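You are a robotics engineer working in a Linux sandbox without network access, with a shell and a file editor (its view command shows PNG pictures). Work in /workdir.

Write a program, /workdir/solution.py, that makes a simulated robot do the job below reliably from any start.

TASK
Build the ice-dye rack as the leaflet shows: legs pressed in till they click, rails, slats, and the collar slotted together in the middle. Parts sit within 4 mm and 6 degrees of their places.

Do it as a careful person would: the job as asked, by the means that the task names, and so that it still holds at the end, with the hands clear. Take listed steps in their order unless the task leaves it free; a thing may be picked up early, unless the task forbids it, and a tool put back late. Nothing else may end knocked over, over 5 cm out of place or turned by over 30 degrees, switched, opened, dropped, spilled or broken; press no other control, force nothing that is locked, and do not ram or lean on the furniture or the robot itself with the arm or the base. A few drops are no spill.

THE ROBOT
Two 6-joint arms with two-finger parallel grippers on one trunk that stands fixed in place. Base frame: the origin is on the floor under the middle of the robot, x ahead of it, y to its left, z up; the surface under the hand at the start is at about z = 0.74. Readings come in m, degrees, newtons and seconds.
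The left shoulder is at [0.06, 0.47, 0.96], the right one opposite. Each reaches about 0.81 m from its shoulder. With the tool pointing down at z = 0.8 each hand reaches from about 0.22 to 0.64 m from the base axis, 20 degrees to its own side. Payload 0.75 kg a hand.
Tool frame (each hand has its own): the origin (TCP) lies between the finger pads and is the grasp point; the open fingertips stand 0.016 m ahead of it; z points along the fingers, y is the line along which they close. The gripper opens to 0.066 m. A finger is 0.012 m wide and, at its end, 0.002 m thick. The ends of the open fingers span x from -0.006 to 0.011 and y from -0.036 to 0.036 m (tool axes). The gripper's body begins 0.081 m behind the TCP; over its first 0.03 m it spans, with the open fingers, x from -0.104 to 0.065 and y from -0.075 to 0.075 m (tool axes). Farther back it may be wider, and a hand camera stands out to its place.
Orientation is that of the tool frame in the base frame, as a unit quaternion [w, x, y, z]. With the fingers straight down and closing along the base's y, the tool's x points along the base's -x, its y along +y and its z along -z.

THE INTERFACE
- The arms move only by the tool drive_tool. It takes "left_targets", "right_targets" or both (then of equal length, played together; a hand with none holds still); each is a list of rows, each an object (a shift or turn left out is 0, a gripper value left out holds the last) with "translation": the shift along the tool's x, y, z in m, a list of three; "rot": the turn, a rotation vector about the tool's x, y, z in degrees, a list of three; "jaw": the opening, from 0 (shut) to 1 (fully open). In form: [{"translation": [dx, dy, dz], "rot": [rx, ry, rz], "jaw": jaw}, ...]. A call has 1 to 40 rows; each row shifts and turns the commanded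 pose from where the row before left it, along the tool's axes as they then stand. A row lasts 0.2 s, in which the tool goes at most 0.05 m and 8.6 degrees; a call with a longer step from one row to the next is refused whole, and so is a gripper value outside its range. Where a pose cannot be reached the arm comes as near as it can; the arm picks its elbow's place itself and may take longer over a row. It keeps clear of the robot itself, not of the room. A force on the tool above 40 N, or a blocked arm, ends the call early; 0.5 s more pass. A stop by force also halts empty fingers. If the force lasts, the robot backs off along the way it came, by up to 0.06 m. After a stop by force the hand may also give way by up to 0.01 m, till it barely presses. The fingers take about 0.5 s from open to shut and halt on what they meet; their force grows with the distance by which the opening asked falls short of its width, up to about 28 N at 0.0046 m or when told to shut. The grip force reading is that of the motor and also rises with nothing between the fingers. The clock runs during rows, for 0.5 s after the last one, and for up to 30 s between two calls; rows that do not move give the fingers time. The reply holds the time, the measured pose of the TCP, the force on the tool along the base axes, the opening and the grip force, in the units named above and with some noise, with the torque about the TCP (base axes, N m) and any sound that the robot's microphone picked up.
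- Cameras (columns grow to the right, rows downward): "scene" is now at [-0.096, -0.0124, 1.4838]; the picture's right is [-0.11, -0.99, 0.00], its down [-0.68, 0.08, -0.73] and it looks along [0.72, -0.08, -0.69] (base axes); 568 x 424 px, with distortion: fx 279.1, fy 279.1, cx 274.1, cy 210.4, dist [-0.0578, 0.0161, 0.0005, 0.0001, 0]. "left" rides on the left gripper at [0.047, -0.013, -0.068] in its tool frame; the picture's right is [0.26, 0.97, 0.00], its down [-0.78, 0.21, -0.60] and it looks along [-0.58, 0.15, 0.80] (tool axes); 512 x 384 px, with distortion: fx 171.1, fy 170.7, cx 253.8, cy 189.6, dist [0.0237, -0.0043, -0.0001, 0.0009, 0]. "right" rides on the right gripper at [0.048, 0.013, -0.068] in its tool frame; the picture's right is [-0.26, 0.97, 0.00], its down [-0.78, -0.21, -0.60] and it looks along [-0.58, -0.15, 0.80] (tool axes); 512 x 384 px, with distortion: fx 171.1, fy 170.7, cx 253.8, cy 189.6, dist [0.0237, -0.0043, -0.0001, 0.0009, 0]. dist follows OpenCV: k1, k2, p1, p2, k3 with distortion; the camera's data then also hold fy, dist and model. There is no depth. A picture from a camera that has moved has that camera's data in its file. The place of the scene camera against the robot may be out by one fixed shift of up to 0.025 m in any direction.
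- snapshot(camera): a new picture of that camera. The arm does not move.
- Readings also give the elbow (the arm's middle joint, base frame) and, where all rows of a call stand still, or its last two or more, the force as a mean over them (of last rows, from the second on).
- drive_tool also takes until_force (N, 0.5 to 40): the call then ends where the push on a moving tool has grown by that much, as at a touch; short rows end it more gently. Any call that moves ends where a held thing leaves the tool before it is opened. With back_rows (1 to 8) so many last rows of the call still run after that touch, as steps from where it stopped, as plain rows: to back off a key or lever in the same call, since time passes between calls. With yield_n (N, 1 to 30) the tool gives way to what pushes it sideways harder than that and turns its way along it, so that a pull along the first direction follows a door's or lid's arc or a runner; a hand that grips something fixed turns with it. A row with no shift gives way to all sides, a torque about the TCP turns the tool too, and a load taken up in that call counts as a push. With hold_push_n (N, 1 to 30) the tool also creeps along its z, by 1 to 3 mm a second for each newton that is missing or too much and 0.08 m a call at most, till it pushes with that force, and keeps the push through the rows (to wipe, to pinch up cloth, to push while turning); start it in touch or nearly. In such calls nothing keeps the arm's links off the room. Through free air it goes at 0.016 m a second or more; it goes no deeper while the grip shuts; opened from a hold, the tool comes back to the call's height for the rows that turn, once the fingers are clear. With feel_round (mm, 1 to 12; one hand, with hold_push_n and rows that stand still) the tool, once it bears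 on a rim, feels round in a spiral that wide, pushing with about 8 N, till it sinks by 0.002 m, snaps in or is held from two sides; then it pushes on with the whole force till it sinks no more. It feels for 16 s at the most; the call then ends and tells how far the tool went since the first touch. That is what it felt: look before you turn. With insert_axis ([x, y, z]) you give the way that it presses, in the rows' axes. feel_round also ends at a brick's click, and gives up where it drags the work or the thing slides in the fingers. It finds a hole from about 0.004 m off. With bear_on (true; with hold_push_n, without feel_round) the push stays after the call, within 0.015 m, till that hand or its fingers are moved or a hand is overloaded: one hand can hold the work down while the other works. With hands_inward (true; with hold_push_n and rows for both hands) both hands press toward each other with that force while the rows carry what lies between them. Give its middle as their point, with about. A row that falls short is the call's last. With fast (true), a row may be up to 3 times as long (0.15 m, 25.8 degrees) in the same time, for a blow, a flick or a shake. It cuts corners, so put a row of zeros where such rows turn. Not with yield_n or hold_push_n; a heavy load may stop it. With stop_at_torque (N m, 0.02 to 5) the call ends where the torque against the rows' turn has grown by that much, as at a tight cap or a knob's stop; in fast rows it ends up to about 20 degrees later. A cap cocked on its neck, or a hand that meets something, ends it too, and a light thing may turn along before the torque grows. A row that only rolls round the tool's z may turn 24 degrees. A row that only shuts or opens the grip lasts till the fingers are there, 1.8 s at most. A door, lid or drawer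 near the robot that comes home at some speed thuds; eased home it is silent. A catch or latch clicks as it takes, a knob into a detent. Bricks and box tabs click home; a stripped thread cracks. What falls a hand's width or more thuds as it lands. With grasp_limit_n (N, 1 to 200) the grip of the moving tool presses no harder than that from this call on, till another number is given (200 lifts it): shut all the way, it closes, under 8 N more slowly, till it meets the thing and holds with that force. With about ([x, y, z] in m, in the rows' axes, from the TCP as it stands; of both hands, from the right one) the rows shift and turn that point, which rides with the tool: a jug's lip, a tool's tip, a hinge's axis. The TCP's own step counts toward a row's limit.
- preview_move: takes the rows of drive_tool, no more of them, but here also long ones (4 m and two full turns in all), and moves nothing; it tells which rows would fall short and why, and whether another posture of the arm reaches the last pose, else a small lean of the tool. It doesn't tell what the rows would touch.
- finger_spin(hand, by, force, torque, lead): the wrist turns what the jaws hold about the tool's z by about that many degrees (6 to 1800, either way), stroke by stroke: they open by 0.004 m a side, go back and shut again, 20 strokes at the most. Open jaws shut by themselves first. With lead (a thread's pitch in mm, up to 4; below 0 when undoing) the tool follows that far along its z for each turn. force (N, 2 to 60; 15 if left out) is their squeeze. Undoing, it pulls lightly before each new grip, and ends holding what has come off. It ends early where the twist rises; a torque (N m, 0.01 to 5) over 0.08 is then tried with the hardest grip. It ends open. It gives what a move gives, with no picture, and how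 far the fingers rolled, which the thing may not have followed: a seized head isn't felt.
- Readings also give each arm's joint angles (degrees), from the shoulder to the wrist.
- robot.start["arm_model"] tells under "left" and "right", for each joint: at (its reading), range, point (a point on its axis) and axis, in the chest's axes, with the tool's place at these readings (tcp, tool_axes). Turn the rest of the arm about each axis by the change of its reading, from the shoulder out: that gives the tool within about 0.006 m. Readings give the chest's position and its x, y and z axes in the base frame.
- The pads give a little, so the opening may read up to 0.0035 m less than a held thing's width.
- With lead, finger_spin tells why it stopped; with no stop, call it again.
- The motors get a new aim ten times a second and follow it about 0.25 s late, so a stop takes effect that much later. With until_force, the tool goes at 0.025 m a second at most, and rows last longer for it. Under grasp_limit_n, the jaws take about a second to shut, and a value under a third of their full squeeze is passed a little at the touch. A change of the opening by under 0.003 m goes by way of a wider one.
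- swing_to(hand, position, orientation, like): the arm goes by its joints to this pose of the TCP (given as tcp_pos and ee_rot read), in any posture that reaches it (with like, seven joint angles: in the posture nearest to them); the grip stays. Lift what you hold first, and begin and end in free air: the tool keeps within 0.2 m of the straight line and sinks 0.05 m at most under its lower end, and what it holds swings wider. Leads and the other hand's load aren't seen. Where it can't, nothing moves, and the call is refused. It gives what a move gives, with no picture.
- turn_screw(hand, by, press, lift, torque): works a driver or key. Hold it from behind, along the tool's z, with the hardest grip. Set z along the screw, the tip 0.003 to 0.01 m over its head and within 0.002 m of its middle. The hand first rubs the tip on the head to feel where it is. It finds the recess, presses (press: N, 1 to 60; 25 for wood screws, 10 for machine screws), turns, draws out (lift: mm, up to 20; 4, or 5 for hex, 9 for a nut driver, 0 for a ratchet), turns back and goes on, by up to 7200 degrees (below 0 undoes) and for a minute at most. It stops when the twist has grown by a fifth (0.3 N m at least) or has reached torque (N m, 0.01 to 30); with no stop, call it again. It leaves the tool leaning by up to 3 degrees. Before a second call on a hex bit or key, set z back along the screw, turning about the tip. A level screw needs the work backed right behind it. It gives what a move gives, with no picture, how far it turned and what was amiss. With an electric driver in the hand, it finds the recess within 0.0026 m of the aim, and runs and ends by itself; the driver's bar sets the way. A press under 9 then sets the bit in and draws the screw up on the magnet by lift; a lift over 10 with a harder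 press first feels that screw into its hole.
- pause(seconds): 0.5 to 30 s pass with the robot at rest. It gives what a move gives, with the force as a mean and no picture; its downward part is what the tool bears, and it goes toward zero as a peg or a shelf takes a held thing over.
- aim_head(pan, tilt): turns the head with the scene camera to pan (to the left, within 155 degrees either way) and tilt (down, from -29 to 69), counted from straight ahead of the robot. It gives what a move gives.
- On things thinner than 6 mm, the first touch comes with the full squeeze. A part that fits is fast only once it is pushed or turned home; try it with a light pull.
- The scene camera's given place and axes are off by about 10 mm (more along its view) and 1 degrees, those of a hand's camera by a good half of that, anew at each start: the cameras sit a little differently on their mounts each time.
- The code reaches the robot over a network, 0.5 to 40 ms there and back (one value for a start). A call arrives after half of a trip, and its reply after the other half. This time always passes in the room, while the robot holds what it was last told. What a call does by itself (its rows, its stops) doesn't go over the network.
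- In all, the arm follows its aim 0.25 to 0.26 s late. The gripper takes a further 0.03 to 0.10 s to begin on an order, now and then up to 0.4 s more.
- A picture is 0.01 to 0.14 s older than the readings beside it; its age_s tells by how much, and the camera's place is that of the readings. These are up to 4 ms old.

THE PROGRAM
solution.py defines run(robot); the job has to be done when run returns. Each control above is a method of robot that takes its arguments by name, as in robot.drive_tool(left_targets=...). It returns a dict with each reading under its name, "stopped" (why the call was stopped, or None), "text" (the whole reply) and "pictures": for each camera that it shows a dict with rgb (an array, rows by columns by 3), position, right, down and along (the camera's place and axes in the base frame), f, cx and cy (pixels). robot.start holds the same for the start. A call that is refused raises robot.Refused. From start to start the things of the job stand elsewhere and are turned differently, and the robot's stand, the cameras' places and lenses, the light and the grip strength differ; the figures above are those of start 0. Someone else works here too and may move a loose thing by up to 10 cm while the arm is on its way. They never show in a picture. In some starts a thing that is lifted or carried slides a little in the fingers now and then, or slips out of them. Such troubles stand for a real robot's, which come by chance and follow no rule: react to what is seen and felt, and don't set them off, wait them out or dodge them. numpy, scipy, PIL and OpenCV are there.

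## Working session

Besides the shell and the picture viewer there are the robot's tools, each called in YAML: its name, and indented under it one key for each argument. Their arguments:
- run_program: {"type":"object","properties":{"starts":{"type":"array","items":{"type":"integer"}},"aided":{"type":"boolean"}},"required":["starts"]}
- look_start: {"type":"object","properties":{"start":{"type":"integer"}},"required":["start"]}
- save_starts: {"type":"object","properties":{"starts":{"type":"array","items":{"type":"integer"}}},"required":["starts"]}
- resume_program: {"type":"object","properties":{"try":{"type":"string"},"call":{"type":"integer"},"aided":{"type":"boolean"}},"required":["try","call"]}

Start 0 reads:
t: 0.0
left_tcp_pos: [0.3728, 0.1893, 0.9813]
left_ee_rot: [-0.004, 0.0, 1.0, 0.004]
left_ft_force: [0.2, -0.1, -0.5]
left_ft_torque: [0.05, 0.05, 0.01]
left_finger_gap: 0.0661
left_finger_force: 0.1
left_joint angles: [41.9, 13.5, 0.0, 87.3, 0.1, 79.8, 41.8]
left_elbow: [0.1547, 0.3839, 1.238]
right_tcp_pos: [0.345, -0.0793, 1.0344]
right_ee_rot: [-0.004, -0.001, 1.0, -0.005]
right_ft_force: [0.1, -0.9, 0.4]
right_ft_torque: [-0.04, -0.03, -0.03]
right_finger_gap: 0.0661
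right_finger_force: 0.0
right_joint angles: [53.9, 26.8, 0.0, 56.9, 0.0, 97.1, 53.8]
right_elbow: [0.1709, -0.3182, 1.201]
chest position: [-0.0, 0.0001, 0.9601]
chest axes: [[1.0, 0.0, 0.0], [0.0, 1.0, 0.0], [0.0, 0.0, 1.0]]
head pan, tilt: [-6.4, 43.4]
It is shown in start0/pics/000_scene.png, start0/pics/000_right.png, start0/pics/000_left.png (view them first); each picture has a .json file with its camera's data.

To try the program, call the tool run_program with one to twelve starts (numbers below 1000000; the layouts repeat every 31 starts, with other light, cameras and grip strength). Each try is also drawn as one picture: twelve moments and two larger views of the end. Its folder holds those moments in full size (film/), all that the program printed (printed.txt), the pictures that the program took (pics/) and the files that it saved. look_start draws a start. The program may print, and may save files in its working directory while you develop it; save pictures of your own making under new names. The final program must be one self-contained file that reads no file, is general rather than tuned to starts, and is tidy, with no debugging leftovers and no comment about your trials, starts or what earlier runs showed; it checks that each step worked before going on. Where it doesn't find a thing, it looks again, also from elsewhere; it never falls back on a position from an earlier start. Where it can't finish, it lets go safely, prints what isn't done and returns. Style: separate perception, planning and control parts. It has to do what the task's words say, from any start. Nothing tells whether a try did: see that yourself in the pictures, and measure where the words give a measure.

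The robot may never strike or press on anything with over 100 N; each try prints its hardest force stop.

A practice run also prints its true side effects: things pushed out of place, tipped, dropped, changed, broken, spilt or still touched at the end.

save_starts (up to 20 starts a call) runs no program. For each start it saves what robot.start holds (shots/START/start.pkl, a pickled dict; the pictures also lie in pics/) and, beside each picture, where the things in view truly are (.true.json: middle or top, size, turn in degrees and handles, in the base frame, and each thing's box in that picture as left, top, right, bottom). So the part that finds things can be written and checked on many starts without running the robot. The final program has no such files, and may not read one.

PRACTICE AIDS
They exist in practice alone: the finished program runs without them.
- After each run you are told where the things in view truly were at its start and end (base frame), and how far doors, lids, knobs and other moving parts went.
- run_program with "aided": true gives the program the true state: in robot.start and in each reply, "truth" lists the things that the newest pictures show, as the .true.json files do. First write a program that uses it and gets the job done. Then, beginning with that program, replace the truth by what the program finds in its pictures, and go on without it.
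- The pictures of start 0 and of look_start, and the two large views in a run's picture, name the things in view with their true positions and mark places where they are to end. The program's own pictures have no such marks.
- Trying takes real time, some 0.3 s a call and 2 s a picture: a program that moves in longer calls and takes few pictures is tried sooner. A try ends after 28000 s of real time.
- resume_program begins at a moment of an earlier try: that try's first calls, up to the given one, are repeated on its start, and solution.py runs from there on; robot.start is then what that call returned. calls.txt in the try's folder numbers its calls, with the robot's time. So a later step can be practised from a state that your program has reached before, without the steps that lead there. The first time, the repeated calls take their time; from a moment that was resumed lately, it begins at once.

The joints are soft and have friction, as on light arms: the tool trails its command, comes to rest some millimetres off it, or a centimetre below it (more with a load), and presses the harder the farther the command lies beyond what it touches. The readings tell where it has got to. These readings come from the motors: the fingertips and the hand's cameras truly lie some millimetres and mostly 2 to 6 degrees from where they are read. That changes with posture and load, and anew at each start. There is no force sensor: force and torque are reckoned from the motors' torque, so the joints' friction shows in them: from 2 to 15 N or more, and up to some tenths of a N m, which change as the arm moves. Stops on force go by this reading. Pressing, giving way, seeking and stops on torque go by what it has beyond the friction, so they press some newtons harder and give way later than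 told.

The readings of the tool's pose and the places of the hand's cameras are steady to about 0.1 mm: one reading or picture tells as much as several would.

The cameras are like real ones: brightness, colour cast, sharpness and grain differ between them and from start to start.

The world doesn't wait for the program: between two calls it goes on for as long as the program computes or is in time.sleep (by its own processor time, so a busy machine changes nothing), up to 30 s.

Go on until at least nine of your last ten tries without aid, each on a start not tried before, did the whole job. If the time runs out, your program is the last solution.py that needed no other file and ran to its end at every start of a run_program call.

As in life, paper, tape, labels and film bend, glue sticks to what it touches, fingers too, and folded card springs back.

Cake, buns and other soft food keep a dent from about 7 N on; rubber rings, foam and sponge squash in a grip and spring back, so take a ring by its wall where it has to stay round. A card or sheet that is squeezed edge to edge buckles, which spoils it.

```bash
cd /workdir; ls -la; ls -laR start0 | head -50; cat start0/pics/*.json; nproc; free -g; python3 -c "import numpy, scipy, cv2, PIL; print(numpy.__version__, scipy.__version__, cv2.__version__, PIL.__version__)"; python3 --version
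```

```text
total 16
drwxr-xr-x  4 agent agent 4096 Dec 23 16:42 .
drwxr-xr-x 22 root  root  4096 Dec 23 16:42 ..
drwxr-xr-x  2 agent agent 4096 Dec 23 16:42 pics
drwxr-xr-x  3 agent agent 4096 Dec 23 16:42 start0
start0:
total 12
drwxr-xr-x 3 agent agent 4096 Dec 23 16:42 .
drwxr-xr-x 4 agent agent 4096 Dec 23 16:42 ..
drwxr-xr-x 2 agent agent 4096 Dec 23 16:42 pics

start0/pics:
total 976
drwxr-xr-x 2 agent agent   4096 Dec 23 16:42 .
drwxr-xr-x 3 agent agent   4096 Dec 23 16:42 ..
-rw-r--r-- 1 agent agent    276 Jan  1  1970 000_left.json
-rw-r--r-- 1 agent agent 312294 Jan  1  1970 000_left.png
-rw-r--r-- 1 agent agent    280 Jan  1  1970 000_right.json
-rw-r--r-- 1 agent agent 320202 Jan  1  1970 000_right.png
-rw-r--r-- 1 agent agent    278 Jan  1  1970 000_scene.json
-rw-r--r-- 1 agent agent 337465 Jan  1  1970 000_scene.png
{"position": [0.3269, 0.1766, 1.0493], "right": [-0.2551, 0.9668, 0.0105], "down": [0.7814, 0.1998, 0.5912], "along": [0.5696, 0.159, -0.8064], "f": 171.1, "cx": 253.8, "cy": 189.6, "fy": 170.7, "dist": [0.0237, -0.0043, -0.0001, 0.0009, 0], "model": "radial", "age_s": 0.036}{"position": [0.2977, -0.0662, 1.1025], "right": [0.2554, 0.9667, -0.0112], "down": [0.7797, -0.1991, 0.5936], "along": [0.5716, -0.1603, -0.8047], "f": 171.1, "cx": 253.8, "cy": 189.6, "fy": 170.7, "dist": [0.0237, -0.0043, -0.0001, 0.0009, 0], "model": "radial", "age_s": 0.023}{"position": [-0.096, -0.0124, 1.4838], "right": [-0.1109, -0.9938, 0.0], "down": [-0.6833, 0.0762, -0.7261], "along": [0.7217, -0.0805, -0.6875], "f": 279.1, "cx": 274.1, "cy": 210.4, "fy": 279.1, "dist": [-0.0578, 0.0161, 0.0005, 0.0001, 0], "model": "radial", "age_s": 0.029}2
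               total        used        free      shared  buff/cache   available
Mem:               3           0           3           0           0           3
Swap:              0           0           0
2.3.5 1.16.1 4.12.0 12.3.0
Python 3.13.15
```

View /workdir/start0/pics/000_scene.png

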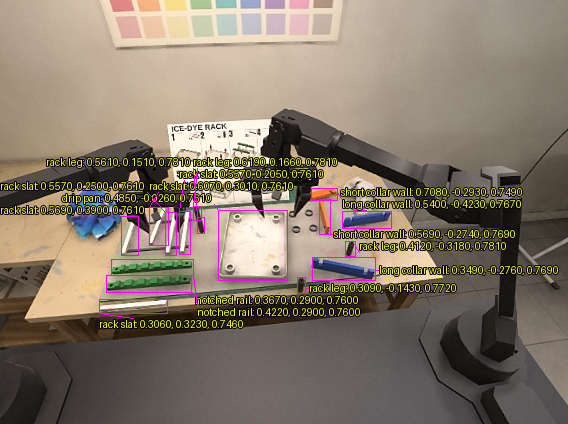

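View /workdir/start0/pics/000_left.png

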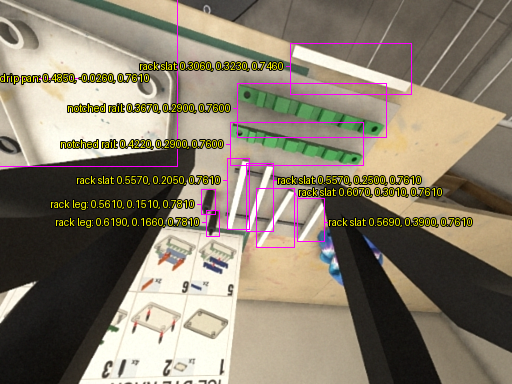

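View /workdir/start0/pics/000_right.png

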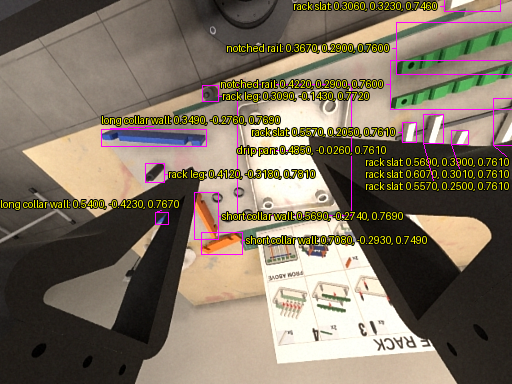

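save_starts:
  starts: [0,1,2,3,4,5,6,7,8,9,10,11,12,13,14,15,16,17,18,19]

```text
shots/0: start.pkl, pics/000_scene.true.json, pics/000_right.true.json, pics/000_left.true.json
shots/1: start.pkl, pics/000_scene.true.json, pics/000_right.true.json, pics/000_left.true.json
shots/2: start.pkl, pics/000_scene.true.json, pics/000_right.true.json, pics/000_left.true.json
shots/3: start.pkl, pics/000_scene.true.json, pics/000_right.true.json, pics/000_left.true.json
shots/4: start.pkl, pics/000_scene.true.json, pics/000_right.true.json, pics/000_left.true.json
shots/5: start.pkl, pics/000_scene.true.json, pics/000_right.true.json, pics/000_left.true.json
shots/6: start.pkl, pics/000_scene.true.json, pics/000_right.true.json, pics/000_left.true.json
shots/7: start.pkl, pics/000_scene.true.json, pics/000_right.true.json, pics/000_left.true.json
shots/8: start.pkl, pics/000_scene.true.json, pics/000_right.true.json, pics/000_left.true.json
shots/9: start.pkl, pics/000_scene.true.json, pics/000_right.true.json, pics/000_left.true.json
shots/10: start.pkl, pics/000_scene.true.json, pics/000_right.true.json, pics/000_left.true.json
shots/11: start.pkl, pics/000_scene.true.json, pics/000_right.true.json, pics/000_left.true.json
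shots/12: start.pkl, pics/000_scene.true.json, pics/000_right.true.json, pics/000_left.true.json
shots/13: start.pkl, pics/000_scene.true.json, pics/000_right.true.json, pics/000_left.true.json
shots/14: start.pkl, pics/000_scene.true.json, pics/000_right.true.json, pics/000_left.true.json
shots/15: start.pkl, pics/000_scene.true.json, pics/000_right.true.json, pics/000_left.true.json
shots/16: start.pkl, pics/000_scene.true.json, pics/000_right.true.json, pics/000_left.true.json
shots/17: start.pkl, pics/000_scene.true.json, pics/000_right.true.json, pics/000_left.true.json
shots/18: start.pkl, pics/000_scene.true.json, pics/000_right.true.json, pics/000_left.true.json
shots/19: start.pkl, pics/000_scene.true.json, pics/000_right.true.json, pics/000_left.true.json
```

save_starts:
  starts: [20,21,22,23,24,25,26,27,28,29,30]

```text
shots/20: start.pkl, pics/000_scene.true.json, pics/000_right.true.json, pics/000_left.true.json
shots/21: start.pkl, pics/000_scene.true.json, pics/000_right.true.json, pics/000_left.true.json
shots/22: start.pkl, pics/000_scene.true.json, pics/000_right.true.json, pics/000_left.true.json
shots/23: start.pkl, pics/000_scene.true.json, pics/000_right.true.json, pics/000_left.true.json
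shots/24: start.pkl, pics/000_scene.true.json, pics/000_right.true.json, pics/000_left.true.json
shots/25: start.pkl, pics/000_scene.true.json, pics/000_right.true.json, pics/000_left.true.json
shots/26: start.pkl, pics/000_scene.true.json, pics/000_right.true.json, pics/000_left.true.json
shots/27: start.pkl, pics/000_scene.true.json, pics/000_right.true.json, pics/000_left.true.json
shots/28: start.pkl, pics/000_scene.true.json, pics/000_right.true.json, pics/000_left.true.json
shots/29: start.pkl, pics/000_scene.true.json, pics/000_right.true.json, pics/000_left.true.json
shots/30: start.pkl, pics/000_scene.true.json, pics/000_right.true.json, pics/000_left.true.json
```

look_start:
  start: 1

```text
t: 0.0
left_tcp_pos: [0.299, 0.4702, 1.037]
left_ee_rot: [-0.003, 0.0, 1.0, -0.001]
left_ft_force: [-0.3, -0.1, -0.8]
left_ft_torque: [0.02, 0.03, 0.02]
left_finger_gap: 0.066
left_finger_force: 0.0
left_joint angles: [-0.1, -22.2, 0.0, 116.7, 0.1, 86.0, -0.2]
left_elbow: [0.002, 0.47, 1.2599]
right_tcp_pos: [0.3705, -0.2725, 0.9816]
right_ee_rot: [-0.005, -0.001, 1.0, -0.003]
right_ft_force: [1.2, 0.2, 0.0]
right_ft_torque: [-0.01, 0.0, 0.01]
right_finger_gap: 0.066
right_finger_force: 0.0
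right_joint angles: [32.4, 3.9, 0.0, 100.4, 0.1, 76.4, 32.2]
right_elbow: [0.1269, -0.4271, 1.255]
chest position: [0.0001, -0.0, 0.9601]
chest axes: [[1.0, 0.0, 0.0], [0.0, 1.0, 0.0], [0.0, 0.0, 1.0]]
head pan, tilt: [-14.0, 55.6]
pictures: runs/003_start1/pics/000_scene.png, runs/003_start1/pics/000_right.png, runs/003_start1/pics/000_left.png
```

```bash
cd /workdir; ls -R shots/0 runs pics; cat shots/0/pics/000_scene.true.json; echo; python3 -c "
import pickle
d=pickle.load(open('shots/0/start.pkl','rb'))
for k,v in d.items():
    if k=='pictures':
        for c,p in v.items(): print(c,{a:(b.shape if hasattr(b,'shape') and b.ndim>1 else b) for a,b in p.items()})
    else: print(k,':',v)
"
```

```text
pics:

runs:
003_start1

runs/003_start1:
pics

runs/003_start1/pics:
000_left.json
000_left.png
000_right.json
000_right.png
000_scene.json
000_scene.png

shots/0:
pics
start.pkl

shots/0/pics:
000_left.json
000_left.png
000_left.true.json
000_right.json
000_right.png
000_right.true.json
000_scene.json
000_scene.png
000_scene.true.json
{"time_s": 0.0, "things": [{"name": "drip pan", "centre": [0.485, -0.026, 0.761], "size": [0.27, 0.2, 0.024], "yaw": 173.0, "tilt": 0, "foot_top_z": [0.749, 0.773], "box": [218, 210, 287, 280]}, {"name": "notched rail", "centre": [0.367, 0.29, 0.76], "size": [0.236, 0.018, 0.022], "yaw": -90.0, "tilt": 0, "foot_top_z": [0.749, 0.771], "box": [106, 275, 191, 292]}, {"name": "notched rail", "centre": [0.422, 0.29, 0.76], "size": [0.236, 0.018, 0.022], "yaw": -90.0, "tilt": 0, "foot_top_z": [0.749, 0.771], "box": [111, 259, 193, 275]}, {"name": "rack slat", "centre": [0.569, 0.39, 0.761], "size": [0.012, 0.18, 0.012], "yaw": -90.0, "tilt": 0, "foot_top_z": [0.755, 0.767], "box": [121, 216, 138, 255]}, {"name": "rack slat", "centre": [0.306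, 0.323, 0.746], "size": [0.012, 0.18, 0.012], "yaw": 0.0, "tilt": 0, "foot_top_z": [0.74, 0.752], "box": [99, 299, 167, 313]}, {"name": "rack slat", "centre": [0.607, 0.301, 0.761], "size": [0.012, 0.18, 0.012], "yaw": -98.0, "tilt": 4, "foot_top_z": [0.749, 0.772], "box": [149, 207, 168, 245]}, {"name": "rack slat", "centre": [0.557, 0.25, 0.761], "size": [0.012, 0.18, 0.012], "yaw": -90.0, "tilt": 0, "foot_top_z": [0.755, 0.767], "box": [165, 212, 176, 255]}, {"name": "rack slat", "centre": [0.557, 0.205, 0.761], "size": [0.012, 0.18, 0.012], "yaw": -90.0, "tilt": 0, "foot_top_z": [0.755, 0.767], "box": [179, 211, 190, 254]}, {"name": "long collar wall", "centre": [0.349, -0.276, 0.769], "size": [0.18, 0.01, 0.04], "yaw": -110.0, "tilt": 0, "foot_top_z": [0.749, 0.789], "box": [312, 257, 375, 280]}, {"name": "short collar wall", "centre": [0.569, -0.274, 0.769], "size": [0.136, 0.01, 0.04], "yaw": 177.0, "tilt": 0, "foot_top_z": [0.749, 0.789], "box": [319, 199, 330, 234]}, {"name": "long collar wall", "centre": [0.54, -0.423, 0.767], "size": [0.18, 0.01, 0.04], "yaw": 99.0, "tilt": 4, "foot_top_z": [0.74, 0.794], "box": [342, 211, 391, 228]}, {"name": "short collar wall", "centre": [0.708, -0.293, 0.749], "size": [0.136, 0.01, 0.04], "yaw": -76.0, "tilt": 103, "foot_top_z": [0.74, 0.759], "box": [311, 188, 337, 200]}, {"name": "rack leg", "centre": [0.619, 0.166, 0.781], "size": [0.018, 0.018, 0.065], "yaw": 78.0, "tilt": 0, "foot_top_z": [0.749, 0.814], "box": [193, 206, 201, 220]}, {"name": "rack leg", "centre": [0.412, -0.318, 0.781], "size": [0.018, 0.018, 0.065], "yaw": 144.0, "tilt": 0, "foot_top_z": [0.749, 0.814], "box": [345, 241, 355, 256]}, {"name": "rack leg", "centre": [0.561, 0.151, 0.781], "size": [0.018, 0.018, 0.065], "yaw": -79.0, "tilt": 0, "foot_top_z":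 [0.749, 0.814], "box": [197, 217, 204, 233]}, {"name": "rack leg", "centre": [0.309, -0.143, 0.772], "size": [0.018, 0.018, 0.065], "yaw": 94.0, "tilt": 0, "foot_top_z": [0.74, 0.805], "box": [297, 277, 305, 293]}]}
stopped : None
text : t: 0.0
left_tcp_pos: [0.3728, 0.1893, 0.9813]
left_ee_rot: [-0.004, 0.0, 1.0, 0.004]
left_ft_force: [0.2, -0.1, -0.5]
left_ft_torque: [0.05, 0.05, 0.01]
left_finger_gap: 0.0661
left_finger_force: 0.1
left_joint angles: [41.9, 13.5, 0.0, 87.3, 0.1, 79.8, 41.8]
left_elbow: [0.1547, 0.3839, 1.238]
right_tcp_pos: [0.345, -0.0793, 1.0344]
right_ee_rot: [-0.004, -0.001, 1.0, -0.005]
right_ft_force: [0.1, -0.9, 0.4]
right_ft_torque: [-0.04, -0.03, -0.03]
right_finger_gap: 0.0661
right_finger_force: 0.0
right_joint angles: [53.9, 26.8, 0.0, 56.9, 0.0, 97.1, 53.8]
right_elbow: [0.1709, -0.3182, 1.201]
chest position: [-0.0, 0.0001, 0.9601]
chest axes: [[1.0, 0.0, 0.0], [0.0, 1.0, 0.0], [0.0, 0.0, 1.0]]
head pan, tilt: [-6.4, 43.4]
t : 0.0
left_tcp_pos : [0.3728, 0.1893, 0.9813]
left_ee_rot : [-0.004, 0.0, 1.0, 0.004]
left_ft_force : [0.2, -0.1, -0.5]
left_ft_torque : [0.05, 0.05, 0.01]
left_finger_gap : 0.0661
left_finger_force : 0.1
left_joint angles : [41.9, 13.5, 0.0, 87.3, 0.1, 79.8, 41.8]
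left_elbow : [0.1547, 0.3839, 1.238]
right_tcp_pos : [0.345, -0.0793, 1.0344]
right_ee_rot : [-0.004, -0.001, 1.0, -0.005]
right_ft_force : [0.1, -0.9, 0.4]
right_ft_torque : [-0.04, -0.03, -0.03]
right_finger_gap : 0.0661
right_finger_force : 0.0
right_joint angles : [53.9, 26.8, 0.0, 56.9, 0.0, 97.1, 53.8]
right_elbow : [0.1709, -0.3182, 1.201]
chest position : [-0.0, 0.0001, 0.9601]
chest axes : [[1.0, 0.0, 0.0], [0.0, 1.0, 0.0], [0.0, 0.0, 1.0]]
head pan, tilt : [-6.4, 43.4]
scene {'position': array([-0.096 , -0.0124,  1.4838]), 'right': array([-0.1109, -0.9938,  0.    ]), 'down': array([-0.6833,  0.0762, -0.7261]), 'along': array([ 0.7217, -0.0805, -0.6875]), 'f': 279.1, 'cx': 274.1, 'cy': 210.4, 'fy': 279.1, 'dist': array([-0.0578,  0.0161,  0.0005,  0.0001,  0.    ]), 'model': 'radial', 'age_s': 0.029, 'rgb': (424, 568, 3)}
right {'position': array([ 0.2977, -0.0662,  1.1025]), 'right': array([ 0.2554,  0.9667, -0.0112]), 'down': array([ 0.7797, -0.1991,  0.5936]), 'along': array([ 0.5716, -0.1603, -0.8047]), 'f': 171.1, 'cx': 253.8, 'cy': 189.6, 'fy': 170.7, 'dist': array([ 0.0237, -0.0043, -0.0001,  0.0009,  0.    ]), 'model': 'radial', 'age_s': 0.023, 'rgb': (384, 512, 3)}
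left {'position': array([0.3269, 0.1766, 1.0493]), 'right': array([-0.2551,  0.9668,  0.0105]), 'down': array([0.7814, 0.1998, 0.5912]), 'along': array([ 0.5696,  0.159 , -0.8064]), 'f': 171.1, 'cx': 253.8, 'cy': 189.6, 'fy': 170.7, 'dist': array([ 0.0237, -0.0043, -0.0001,  0.0009,  0.    ]), 'model': 'radial', 'age_s': 0.036, 'rgb': (384, 512, 3)}
arm_model : {'left': {'at': [41.88, 13.55, 0.0, 87.35, 0.07, 79.84, 41.83], 'range': [[-175.0, 175.0], [-104.0, 70.0], [0.0, 0.0], [2.0, 178.0], [-175.0, 175.0], [-105.0, 126.0], [-175.0, 175.0]], 'point': [[0.06, 0.47, -0.048], [0.06, 0.47, 0.0], [0.06, 0.47, 0.0], [0.1554, 0.3844, 0.2777], [0.3016, 0.2533, 0.2399], [0.3748, 0.1878, 0.221], [0.3737, 0.1886, 0.1163]], 'axis': [[0.0, 0.0, -1.0], [0.6676, 0.7445, 0.0], [0.0, 0.0, 0.0], [0.6676, 0.7445, 0.0], [-0.7311, 0.6556, 0.189], [0.6674, 0.7447, -0.0012], [0.0103, -0.0076, 0.9999]], 'slides': [False, False, False, False, False, False, False], 'tcp': [0.3728, 0.1893, 0.0213], 'tool_axes': [[-1.0, -0.0001, 0.0095], [0.0, 1.0, 0.0076], [-0.0095, 0.0076, -0.9999]]}, 'right': {'at': [53.89, 26.76, 0.0, 56.86, 0.0, 97.13, 53.77], 'range': [[-175.0, 175.0], [-104.0, 70.0], [0.0, 0.0], [2.0, 178.0], [-175.0, 175.0], [-105.0, 126.0], [-175.0, 175.0]], 'point': [[0.06, -0.47, -0.0481], [0.06, -0.47, 0.0], [0.06, -0.47, 0.0], [0.171, -0.3179, 0.2411], [0.2881, -0.1573, 0.2633], [0.3467, -0.0771, 0.2744], [0.3459, -0.0782, 0.1696]], 'axis': [[0.0, 0.0, 1.0], [-0.8079, 0.5894, 0.0], [0.0, 0.0, 0.0], [-0.8079, 0.5894, 0.0], [0.5857, 0.8029, 0.111], [-0.8079, 0.5894, 0.0], [-0.0077, -0.0107, -0.9999]], 'slides': [False, False, False, False, False, False, False], 'tcp': [0.3452, -0.0792, 0.0746], 'tool_axes': [[-1.0, -0.0012, 0.007], [-0.0013, 0.9999, -0.0107], [-0.0069, -0.0107, -0.9999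]]}}
```

View /workdir/runs/003_start1/pics/000_scene.png

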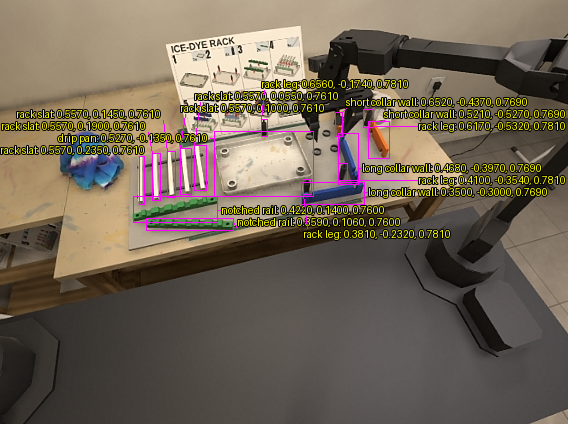

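```bash
cd /workdir; mkdir -p tmp; cat > tmp/table.py <<'E'
import json,glob,pickle
for s in range(31):
    d=pickle.load(open(f'shots/{s}/start.pkl','rb'))
    seen={}
    for c in ['scene','left','right']:
        for t in json.load(open(f'shots/{s}/pics/000_{c}.true.json'))['things']:
            seen[(t['name'],tuple(t['centre']))]=t
    print('== start',s,'L',d['left_tcp_pos'],'R',d['right_tcp_pos'],'head',d['head pan, tilt'],len(seen))
    for k in sorted(seen):
        t=seen[k]; print('   %-18s %s yaw %5.0f tilt %3d z %s'%(t['name'],t['centre'],t['yaw'],t['tilt'],t['foot_top_z']), {a:b for a,b in t.items() if a not in('name','centre','yaw','tilt','foot_top_z','box','size')} or '')
E
python3 tmp/table.py > tmp/table.txt; head -130 tmp/table.txt
python3 -c "
import cv2,pickle
for s in (0,1):
  d=pickle.load(open(f'shots/{s}/start.pkl','rb'))
  im=d['pictures']['scene']['rgb'][:,:,::-1]
  c=im[100:330,50:430] if s==0 else im[20:250,40:420]
  cv2.imwrite(f'tmp/s{s}.png',cv2.resize(c,None,fx=3.5,fy=3.5,interpolation=cv2.INTER_CUBIC))
"
```

```text
== start 0 L [0.3728, 0.1893, 0.9813] R [0.345, -0.0793, 1.0344] head [-6.4, 43.4] 16
   drip pan           [0.485, -0.026, 0.761] yaw   173 tilt   0 z [0.749, 0.773] 
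   long collar wall   [0.349, -0.276, 0.769] yaw  -110 tilt   0 z [0.749, 0.789] 
   long collar wall   [0.54, -0.423, 0.767] yaw    99 tilt   4 z [0.74, 0.794] 
   notched rail       [0.367, 0.29, 0.76] yaw   -90 tilt   0 z [0.749, 0.771] 
   notched rail       [0.422, 0.29, 0.76] yaw   -90 tilt   0 z [0.749, 0.771] 
   rack leg           [0.309, -0.143, 0.772] yaw    94 tilt   0 z [0.74, 0.805] 
   rack leg           [0.412, -0.318, 0.781] yaw   144 tilt   0 z [0.749, 0.814] 
   rack leg           [0.561, 0.151, 0.781] yaw   -79 tilt   0 z [0.749, 0.814] 
   rack leg           [0.619, 0.166, 0.781] yaw    78 tilt   0 z [0.749, 0.814] 
   rack slat          [0.306, 0.323, 0.746] yaw     0 tilt   0 z [0.74, 0.752] 
   rack slat          [0.557, 0.205, 0.761] yaw   -90 tilt   0 z [0.755, 0.767] 
   rack slat          [0.557, 0.25, 0.761] yaw   -90 tilt   0 z [0.755, 0.767] 
   rack slat          [0.569, 0.39, 0.761] yaw   -90 tilt   0 z [0.755, 0.767] 
   rack slat          [0.607, 0.301, 0.761] yaw   -98 tilt   4 z [0.749, 0.772] 
   short collar wall  [0.569, -0.274, 0.769] yaw   177 tilt   0 z [0.749, 0.789] 
   short collar wall  [0.708, -0.293, 0.749] yaw   -76 tilt 103 z [0.74, 0.759] 
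== start 1 L [0.299, 0.4702, 1.037] R [0.3705, -0.2725, 0.9816] head [-14.0, 55.6] 16
   drip pan           [0.527, -0.135, 0.761] yaw   -90 tilt   0 z [0.749, 0.773] 
   long collar wall   [0.35, -0.3, 0.769] yaw    88 tilt   0 z [0.749, 0.789] 
   long collar wall   [0.468, -0.397, 0.769] yaw    -8 tilt   0 z [0.749, 0.789] 
   notched rail       [0.359, 0.106, 0.76] yaw  -106 tilt   0 z [0.749, 0.771] 
   notched rail       [0.422, 0.14, 0.76] yaw   -90 tilt   0 z [0.749, 0.771] 
   rack leg           [0.381, -0.232, 0.781] yaw  -170 tilt   0 z [0.749, 0.814] 
   rack leg           [0.41, -0.354, 0.781] yaw    42 tilt   0 z [0.749, 0.814] 
   rack leg           [0.617, -0.532, 0.781] yaw  -179 tilt   0 z [0.749, 0.814] 
   rack leg           [0.656, -0.174, 0.781] yaw  -127 tilt   0 z [0.749, 0.814] 
   rack slat          [0.557, 0.055, 0.761] yaw   -90 tilt   0 z [0.755, 0.767] 
   rack slat          [0.557, 0.1, 0.761] yaw   -90 tilt   0 z [0.755, 0.767] 
   rack slat          [0.557, 0.145, 0.761] yaw   -90 tilt   0 z [0.755, 0.767] 
   rack slat          [0.557, 0.19, 0.761] yaw   -90 tilt   0 z [0.755, 0.767] 
   rack slat          [0.557, 0.235, 0.761] yaw   -90 tilt   0 z [0.755, 0.767] 
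   short collar wall  [0.521, -0.527, 0.769] yaw   174 tilt   0 z [0.749, 0.789] 
   short collar wall  [0.652, -0.437, 0.769] yaw   162 tilt   0 z [0.749, 0.789] 
== start 2 L [0.3133, 0.1661, 1.0477] R [0.2778, -0.0832, 1.0532] head [3.7, 45.9] 16
   drip pan           [0.469, 0.048, 0.761] yaw   179 tilt   0 z [0.749, 0.773] 
   long collar wall   [0.357, -0.296, 0.769] yaw   109 tilt   0 z [0.749, 0.789] 
   long collar wall   [0.387, -0.164, 0.769] yaw    15 tilt   0 z [0.749, 0.789] 
   notched rail       [0.36, 0.32, 0.76] yaw   -85 tilt   0 z [0.749, 0.771] 
   notched rail       [0.422, 0.34, 0.76] yaw   -90 tilt   0 z [0.749, 0.771] 
   rack leg           [0.409, -0.102, 0.781] yaw   159 tilt   0 z [0.749, 0.814] 
   rack leg           [0.567, -0.198, 0.781] yaw   167 tilt   0 z [0.749, 0.814] 
   rack leg           [0.664, -0.068, 0.781] yaw     9 tilt   0 z [0.749, 0.814] 
   rack leg           [0.709, -0.244, 0.749] yaw    87 tilt  90 z [0.736, 0.761] 
   rack slat          [0.319, 0.303, 0.746] yaw  -179 tilt   0 z [0.74, 0.752] 
   rack slat          [0.439, 0.49, 0.746] yaw   -86 tilt   0 z [0.74, 0.752] 
   rack slat          [0.557, 0.255, 0.761] yaw   -90 tilt   0 z [0.755, 0.767] 
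   rack slat          [0.571, 0.321, 0.761] yaw   -81 tilt   0 z [0.755, 0.767] 
   rack slat          [0.585, 0.413, 0.759] yaw   120 tilt   3 z [0.749, 0.77] 
   short collar wall  [0.533, -0.391, 0.765] yaw    77 tilt   4 z [0.74, 0.79] 
   short collar wall  [0.568, -0.3, 0.769] yaw  -180 tilt   0 z [0.749, 0.789] 
== start 3 L [0.2841, 0.0588, 1.0654] R [0.3736, -0.1874, 0.9809] head [0.8, 41.6] 16
   drip pan           [0.477, -0.035, 0.761] yaw   -90 tilt   0 z [0.749, 0.773] 
   long collar wall   [0.332, -0.011, 0.769] yaw    90 tilt   0 z [0.749, 0.789] 
   long collar wall   [0.363, -0.353, 0.769] yaw   -64 tilt   0 z [0.749, 0.789] 
   notched rail       [0.31, 0.287, 0.76] yaw    86 tilt   0 z [0.749, 0.771] 
   notched rail       [0.372, 0.24, 0.76] yaw   -90 tilt   0 z [0.749, 0.771] 
   rack leg           [0.292, 0.005, 0.781] yaw   145 tilt   0 z [0.749, 0.814] 
   rack leg           [0.341, -0.221, 0.781] yaw     4 tilt   0 z [0.749, 0.814] 
   rack leg           [0.546, -0.429, 0.781] yaw   169 tilt   0 z [0.749, 0.814] 
   rack leg           [0.716, -0.285, 0.772] yaw   -81 tilt   0 z [0.74, 0.805] 
   rack slat          [0.507, 0.155, 0.761] yaw   -90 tilt   0 z [0.755, 0.767] 
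   rack slat          [0.507, 0.2, 0.761] yaw   -90 tilt   0 z [0.755, 0.767] 
   rack slat          [0.507, 0.245, 0.761] yaw   -90 tilt   0 z [0.755, 0.767] 
   rack slat          [0.507, 0.29, 0.761] yaw   -90 tilt   0 z [0.755, 0.767] 
   rack slat          [0.507, 0.335, 0.761] yaw   -90 tilt   0 z [0.755, 0.767] 
   short collar wall  [0.474, -0.406, 0.769] yaw   -70 tilt   0 z [0.749, 0.789] 
   short collar wall  [0.586, -0.349, 0.769] yaw  -155 tilt   0 z [0.749, 0.789] 
== start 4 L [0.346, 0.0761, 1.0143] R [0.3567, -0.2176, 1.0575] head [-3.6, 48.3] 16
   drip pan           [0.551, -0.012, 0.761] yaw   -87 tilt   0 z [0.749, 0.773] 
   long collar wall   [0.328, -0.308, 0.769] yaw   -78 tilt   0 z [0.749, 0.789] 
   long collar wall   [0.442, -0.26, 0.769] yaw   -90 tilt   0 z [0.749, 0.789] 
   notched rail       [0.367, 0.29, 0.76] yaw   -90 tilt   0 z [0.749, 0.771] 
   notched rail       [0.422, 0.29, 0.76] yaw   -90 tilt   0 z [0.749, 0.771] 
   rack leg           [0.38, -0.362, 0.781] yaw   159 tilt   0 z [0.749, 0.814] 
   rack leg           [0.405, -0.086, 0.781] yaw   179 tilt   0 z [0.749, 0.814] 
   rack leg           [0.49, -0.297, 0.781] yaw    61 tilt   0 z [0.749, 0.814] 
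   rack leg           [0.562, -0.404, 0.772] yaw   -37 tilt   0 z [0.74, 0.805] 
   rack slat          [0.557, 0.205, 0.761] yaw   -90 tilt   0 z [0.755, 0.767] 
   rack slat          [0.557, 0.25, 0.761] yaw   -90 tilt   0 z [0.755, 0.767] 
   rack slat          [0.557, 0.295, 0.761] yaw   -90 tilt   0 z [0.755, 0.767] 
   rack slat          [0.557, 0.34, 0.761] yaw   -90 tilt   0 z [0.755, 0.767] 
   rack slat          [0.557, 0.385, 0.761] yaw   -90 tilt   0 z [0.755, 0.767] 
   short collar wall  [0.412, -0.359, 0.769] yaw    90 tilt   0 z [0.749, 0.789] 
   short collar wall  [0.56, -0.348, 0.769] yaw   162 tilt   0 z [0.749, 0.789] 
== start 5 L [0.3238, 0.1432, 0.9951] R [0.3189, -0.154, 1.0499] head [1.6, 47.4] 16
   drip pan           [0.464, -0.046, 0.761] yaw  -101 tilt   0 z [0.749, 0.773] 
   long collar wall   [0.317, -0.092, 0.769] yaw    93 tilt   0 z [0.749, 0.789] 
   long collar wall   [0.388, -0.361, 0.769] yaw    79 tilt   0 z [0.749, 0.789] 
   notched rail       [0.302, 0.307, 0.76] yaw   -76 tilt   0 z [0.749, 0.771] 
   notched rail       [0.372, 0.24, 0.76] yaw   -90 tilt   0 z [0.749, 0.771] 
   rack leg           [0.281, -0.055, 0.781] yaw   -91 tilt   0 z [0.749, 0.814] 
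   rack leg           [0.454, -0.262, 0.781] yaw    19 tilt   0 z [0.749, 0.814] 
   rack leg           [0.616, -0.137, 0.781] yaw   -48 tilt   0 z [0.749, 0.814] 
   rack leg           [0.658, -0.344, 0.749] yaw    91 tilt  90 z [0.738, 0.759] 
   rack slat          [0.44, 0.416, 0.752] yaw   158 tilt   4 z [0.74, 0.764] 
   rack slat          [0.507, 0.155, 0.761] yaw   -90 tilt   0 z [0.755, 0.767] 
   rack slat          [0.507, 0.2, 0.761] yaw   -90 tilt   0 z [0.755, 0.767] 
   rack slat          [0.507, 0.245, 0.761] yaw   -90 tilt   0 z [0.755, 0.767] 
   rack slat          [0.507, 0.29, 0.761] yaw   -90 tilt   0 z [0.755, 0.767] 
   short collar wall  [0.312, -0.323, 0.769] yaw    68 tilt   0 z [0.749, 0.789] 
   short collar wall  [0.498, -0.39, 0.769] yaw  -117 tilt   0 z [0.749, 0.789] 
== start 6 L [0.2985, 0.4699, 1.0375] R [0.343, -0.2398, 1.0636] head [-22.0, 52.0] 16
   drip pan           [0.528, -0.135, 0.761] yaw   -90 tilt   0 z [0.749, 0.773] 
   long collar wall   [0.378, -0.41, 0.769] yaw   -90 tilt   0 z [0.749, 0.789] 
   long collar wall   [0.44, -0.378, 0.769] yaw    93 tilt   0 z [0.749, 0.789] 
   notched rail       [0.367, 0.14, 0.76] yaw   -90 tilt   0 z [0.749, 0.771] 
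   notched rail       [0.422, 0.14, 0.76] yaw   -90 tilt   0 z [0.749, 0.771] 
   rack leg           [0.309, -0.287, 0.772] yaw    69 tilt   0 z [0.74, 0.805] 
   rack leg           [0.311, -0.172, 0.772] yaw    47 tilt   0 z [0.74, 0.805] 
   rack leg           [0.47, -0.503, 0.781] yaw    28 tilt   0 z [0.749, 0.814] 
   rack leg           [0.671, -0.473, 0.781] yaw   -42 tilt   0 z [0.749, 0.814] 
   rack slat          [0.557, 0.1, 0.761] yaw   -90 tilt   0 z [0.755, 0.767] 
   rack slat          [0.557, 0.145, 0.761] yaw   -90 tilt   0 z [0.755, 0.767] 
   rack slat          [0.557, 0.235, 0.761] yaw   -90 tilt   0 z [0.755, 0.767] 
   rack slat          [0.628, 0.182, 0.76] yaw   -92 tilt   7 z [0.744, 0.777] 
   rack slat          [0.657, -0.071, 0.755] yaw   173 tilt   0 z [0.749, 0.761] 
   short collar wall  [0.568, -0.5, 0.769] yaw  -180 tilt   0 z [0.749, 0.789] 
   short collar wall  [0.668, -0.261, 0.769] yaw    91 tilt   0 z [0.749, 0.789] 
== start 7 L [0.3275, 0.1352, 1.0014] R [0.3882, -0.155, 0.9612] head [-4.3, 48.5] 16
   drip pan           [0.516, -0.004, 0.761] yaw   -87 tilt   0 z [0.749, 0.773] 
   long collar wall   [0.375, -0.373, 0.769] yaw    77 tilt   0 z [0.749, 0.789] 
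   long collar wall   [0.469, -0.414, 0.767] yaw    85 tilt   5 z [0.74, 0.795] 
   notched rail       [0.348, 0.029, 0.76] yaw    73 tilt   0 z [0.749, 0.771] 
   notched rail       [0.364, 0.346, 0.76] yaw    91 tilt   0 z [0.749, 0.771] 
   rack leg           [0.308, -0.171, 0.772] yaw    54 tilt   0 z [0.74, 0.805] 
   rack leg           [0.442, -0.222, 0.781] yaw   -52 tilt   0 z [0.749, 0.814] 
   rack leg           [0.515, -0.421, 0.772] yaw   116 tilt   0 z [0.74, 0.805] 
   rack leg           [0.691, -0.277, 0.772] yaw   119 tilt   0 z [0.74, 0.805] 
   rack slat          [0.48, 0.3, 0.76] yaw  -100 tilt   3 z [0.749, 0.771] 
```

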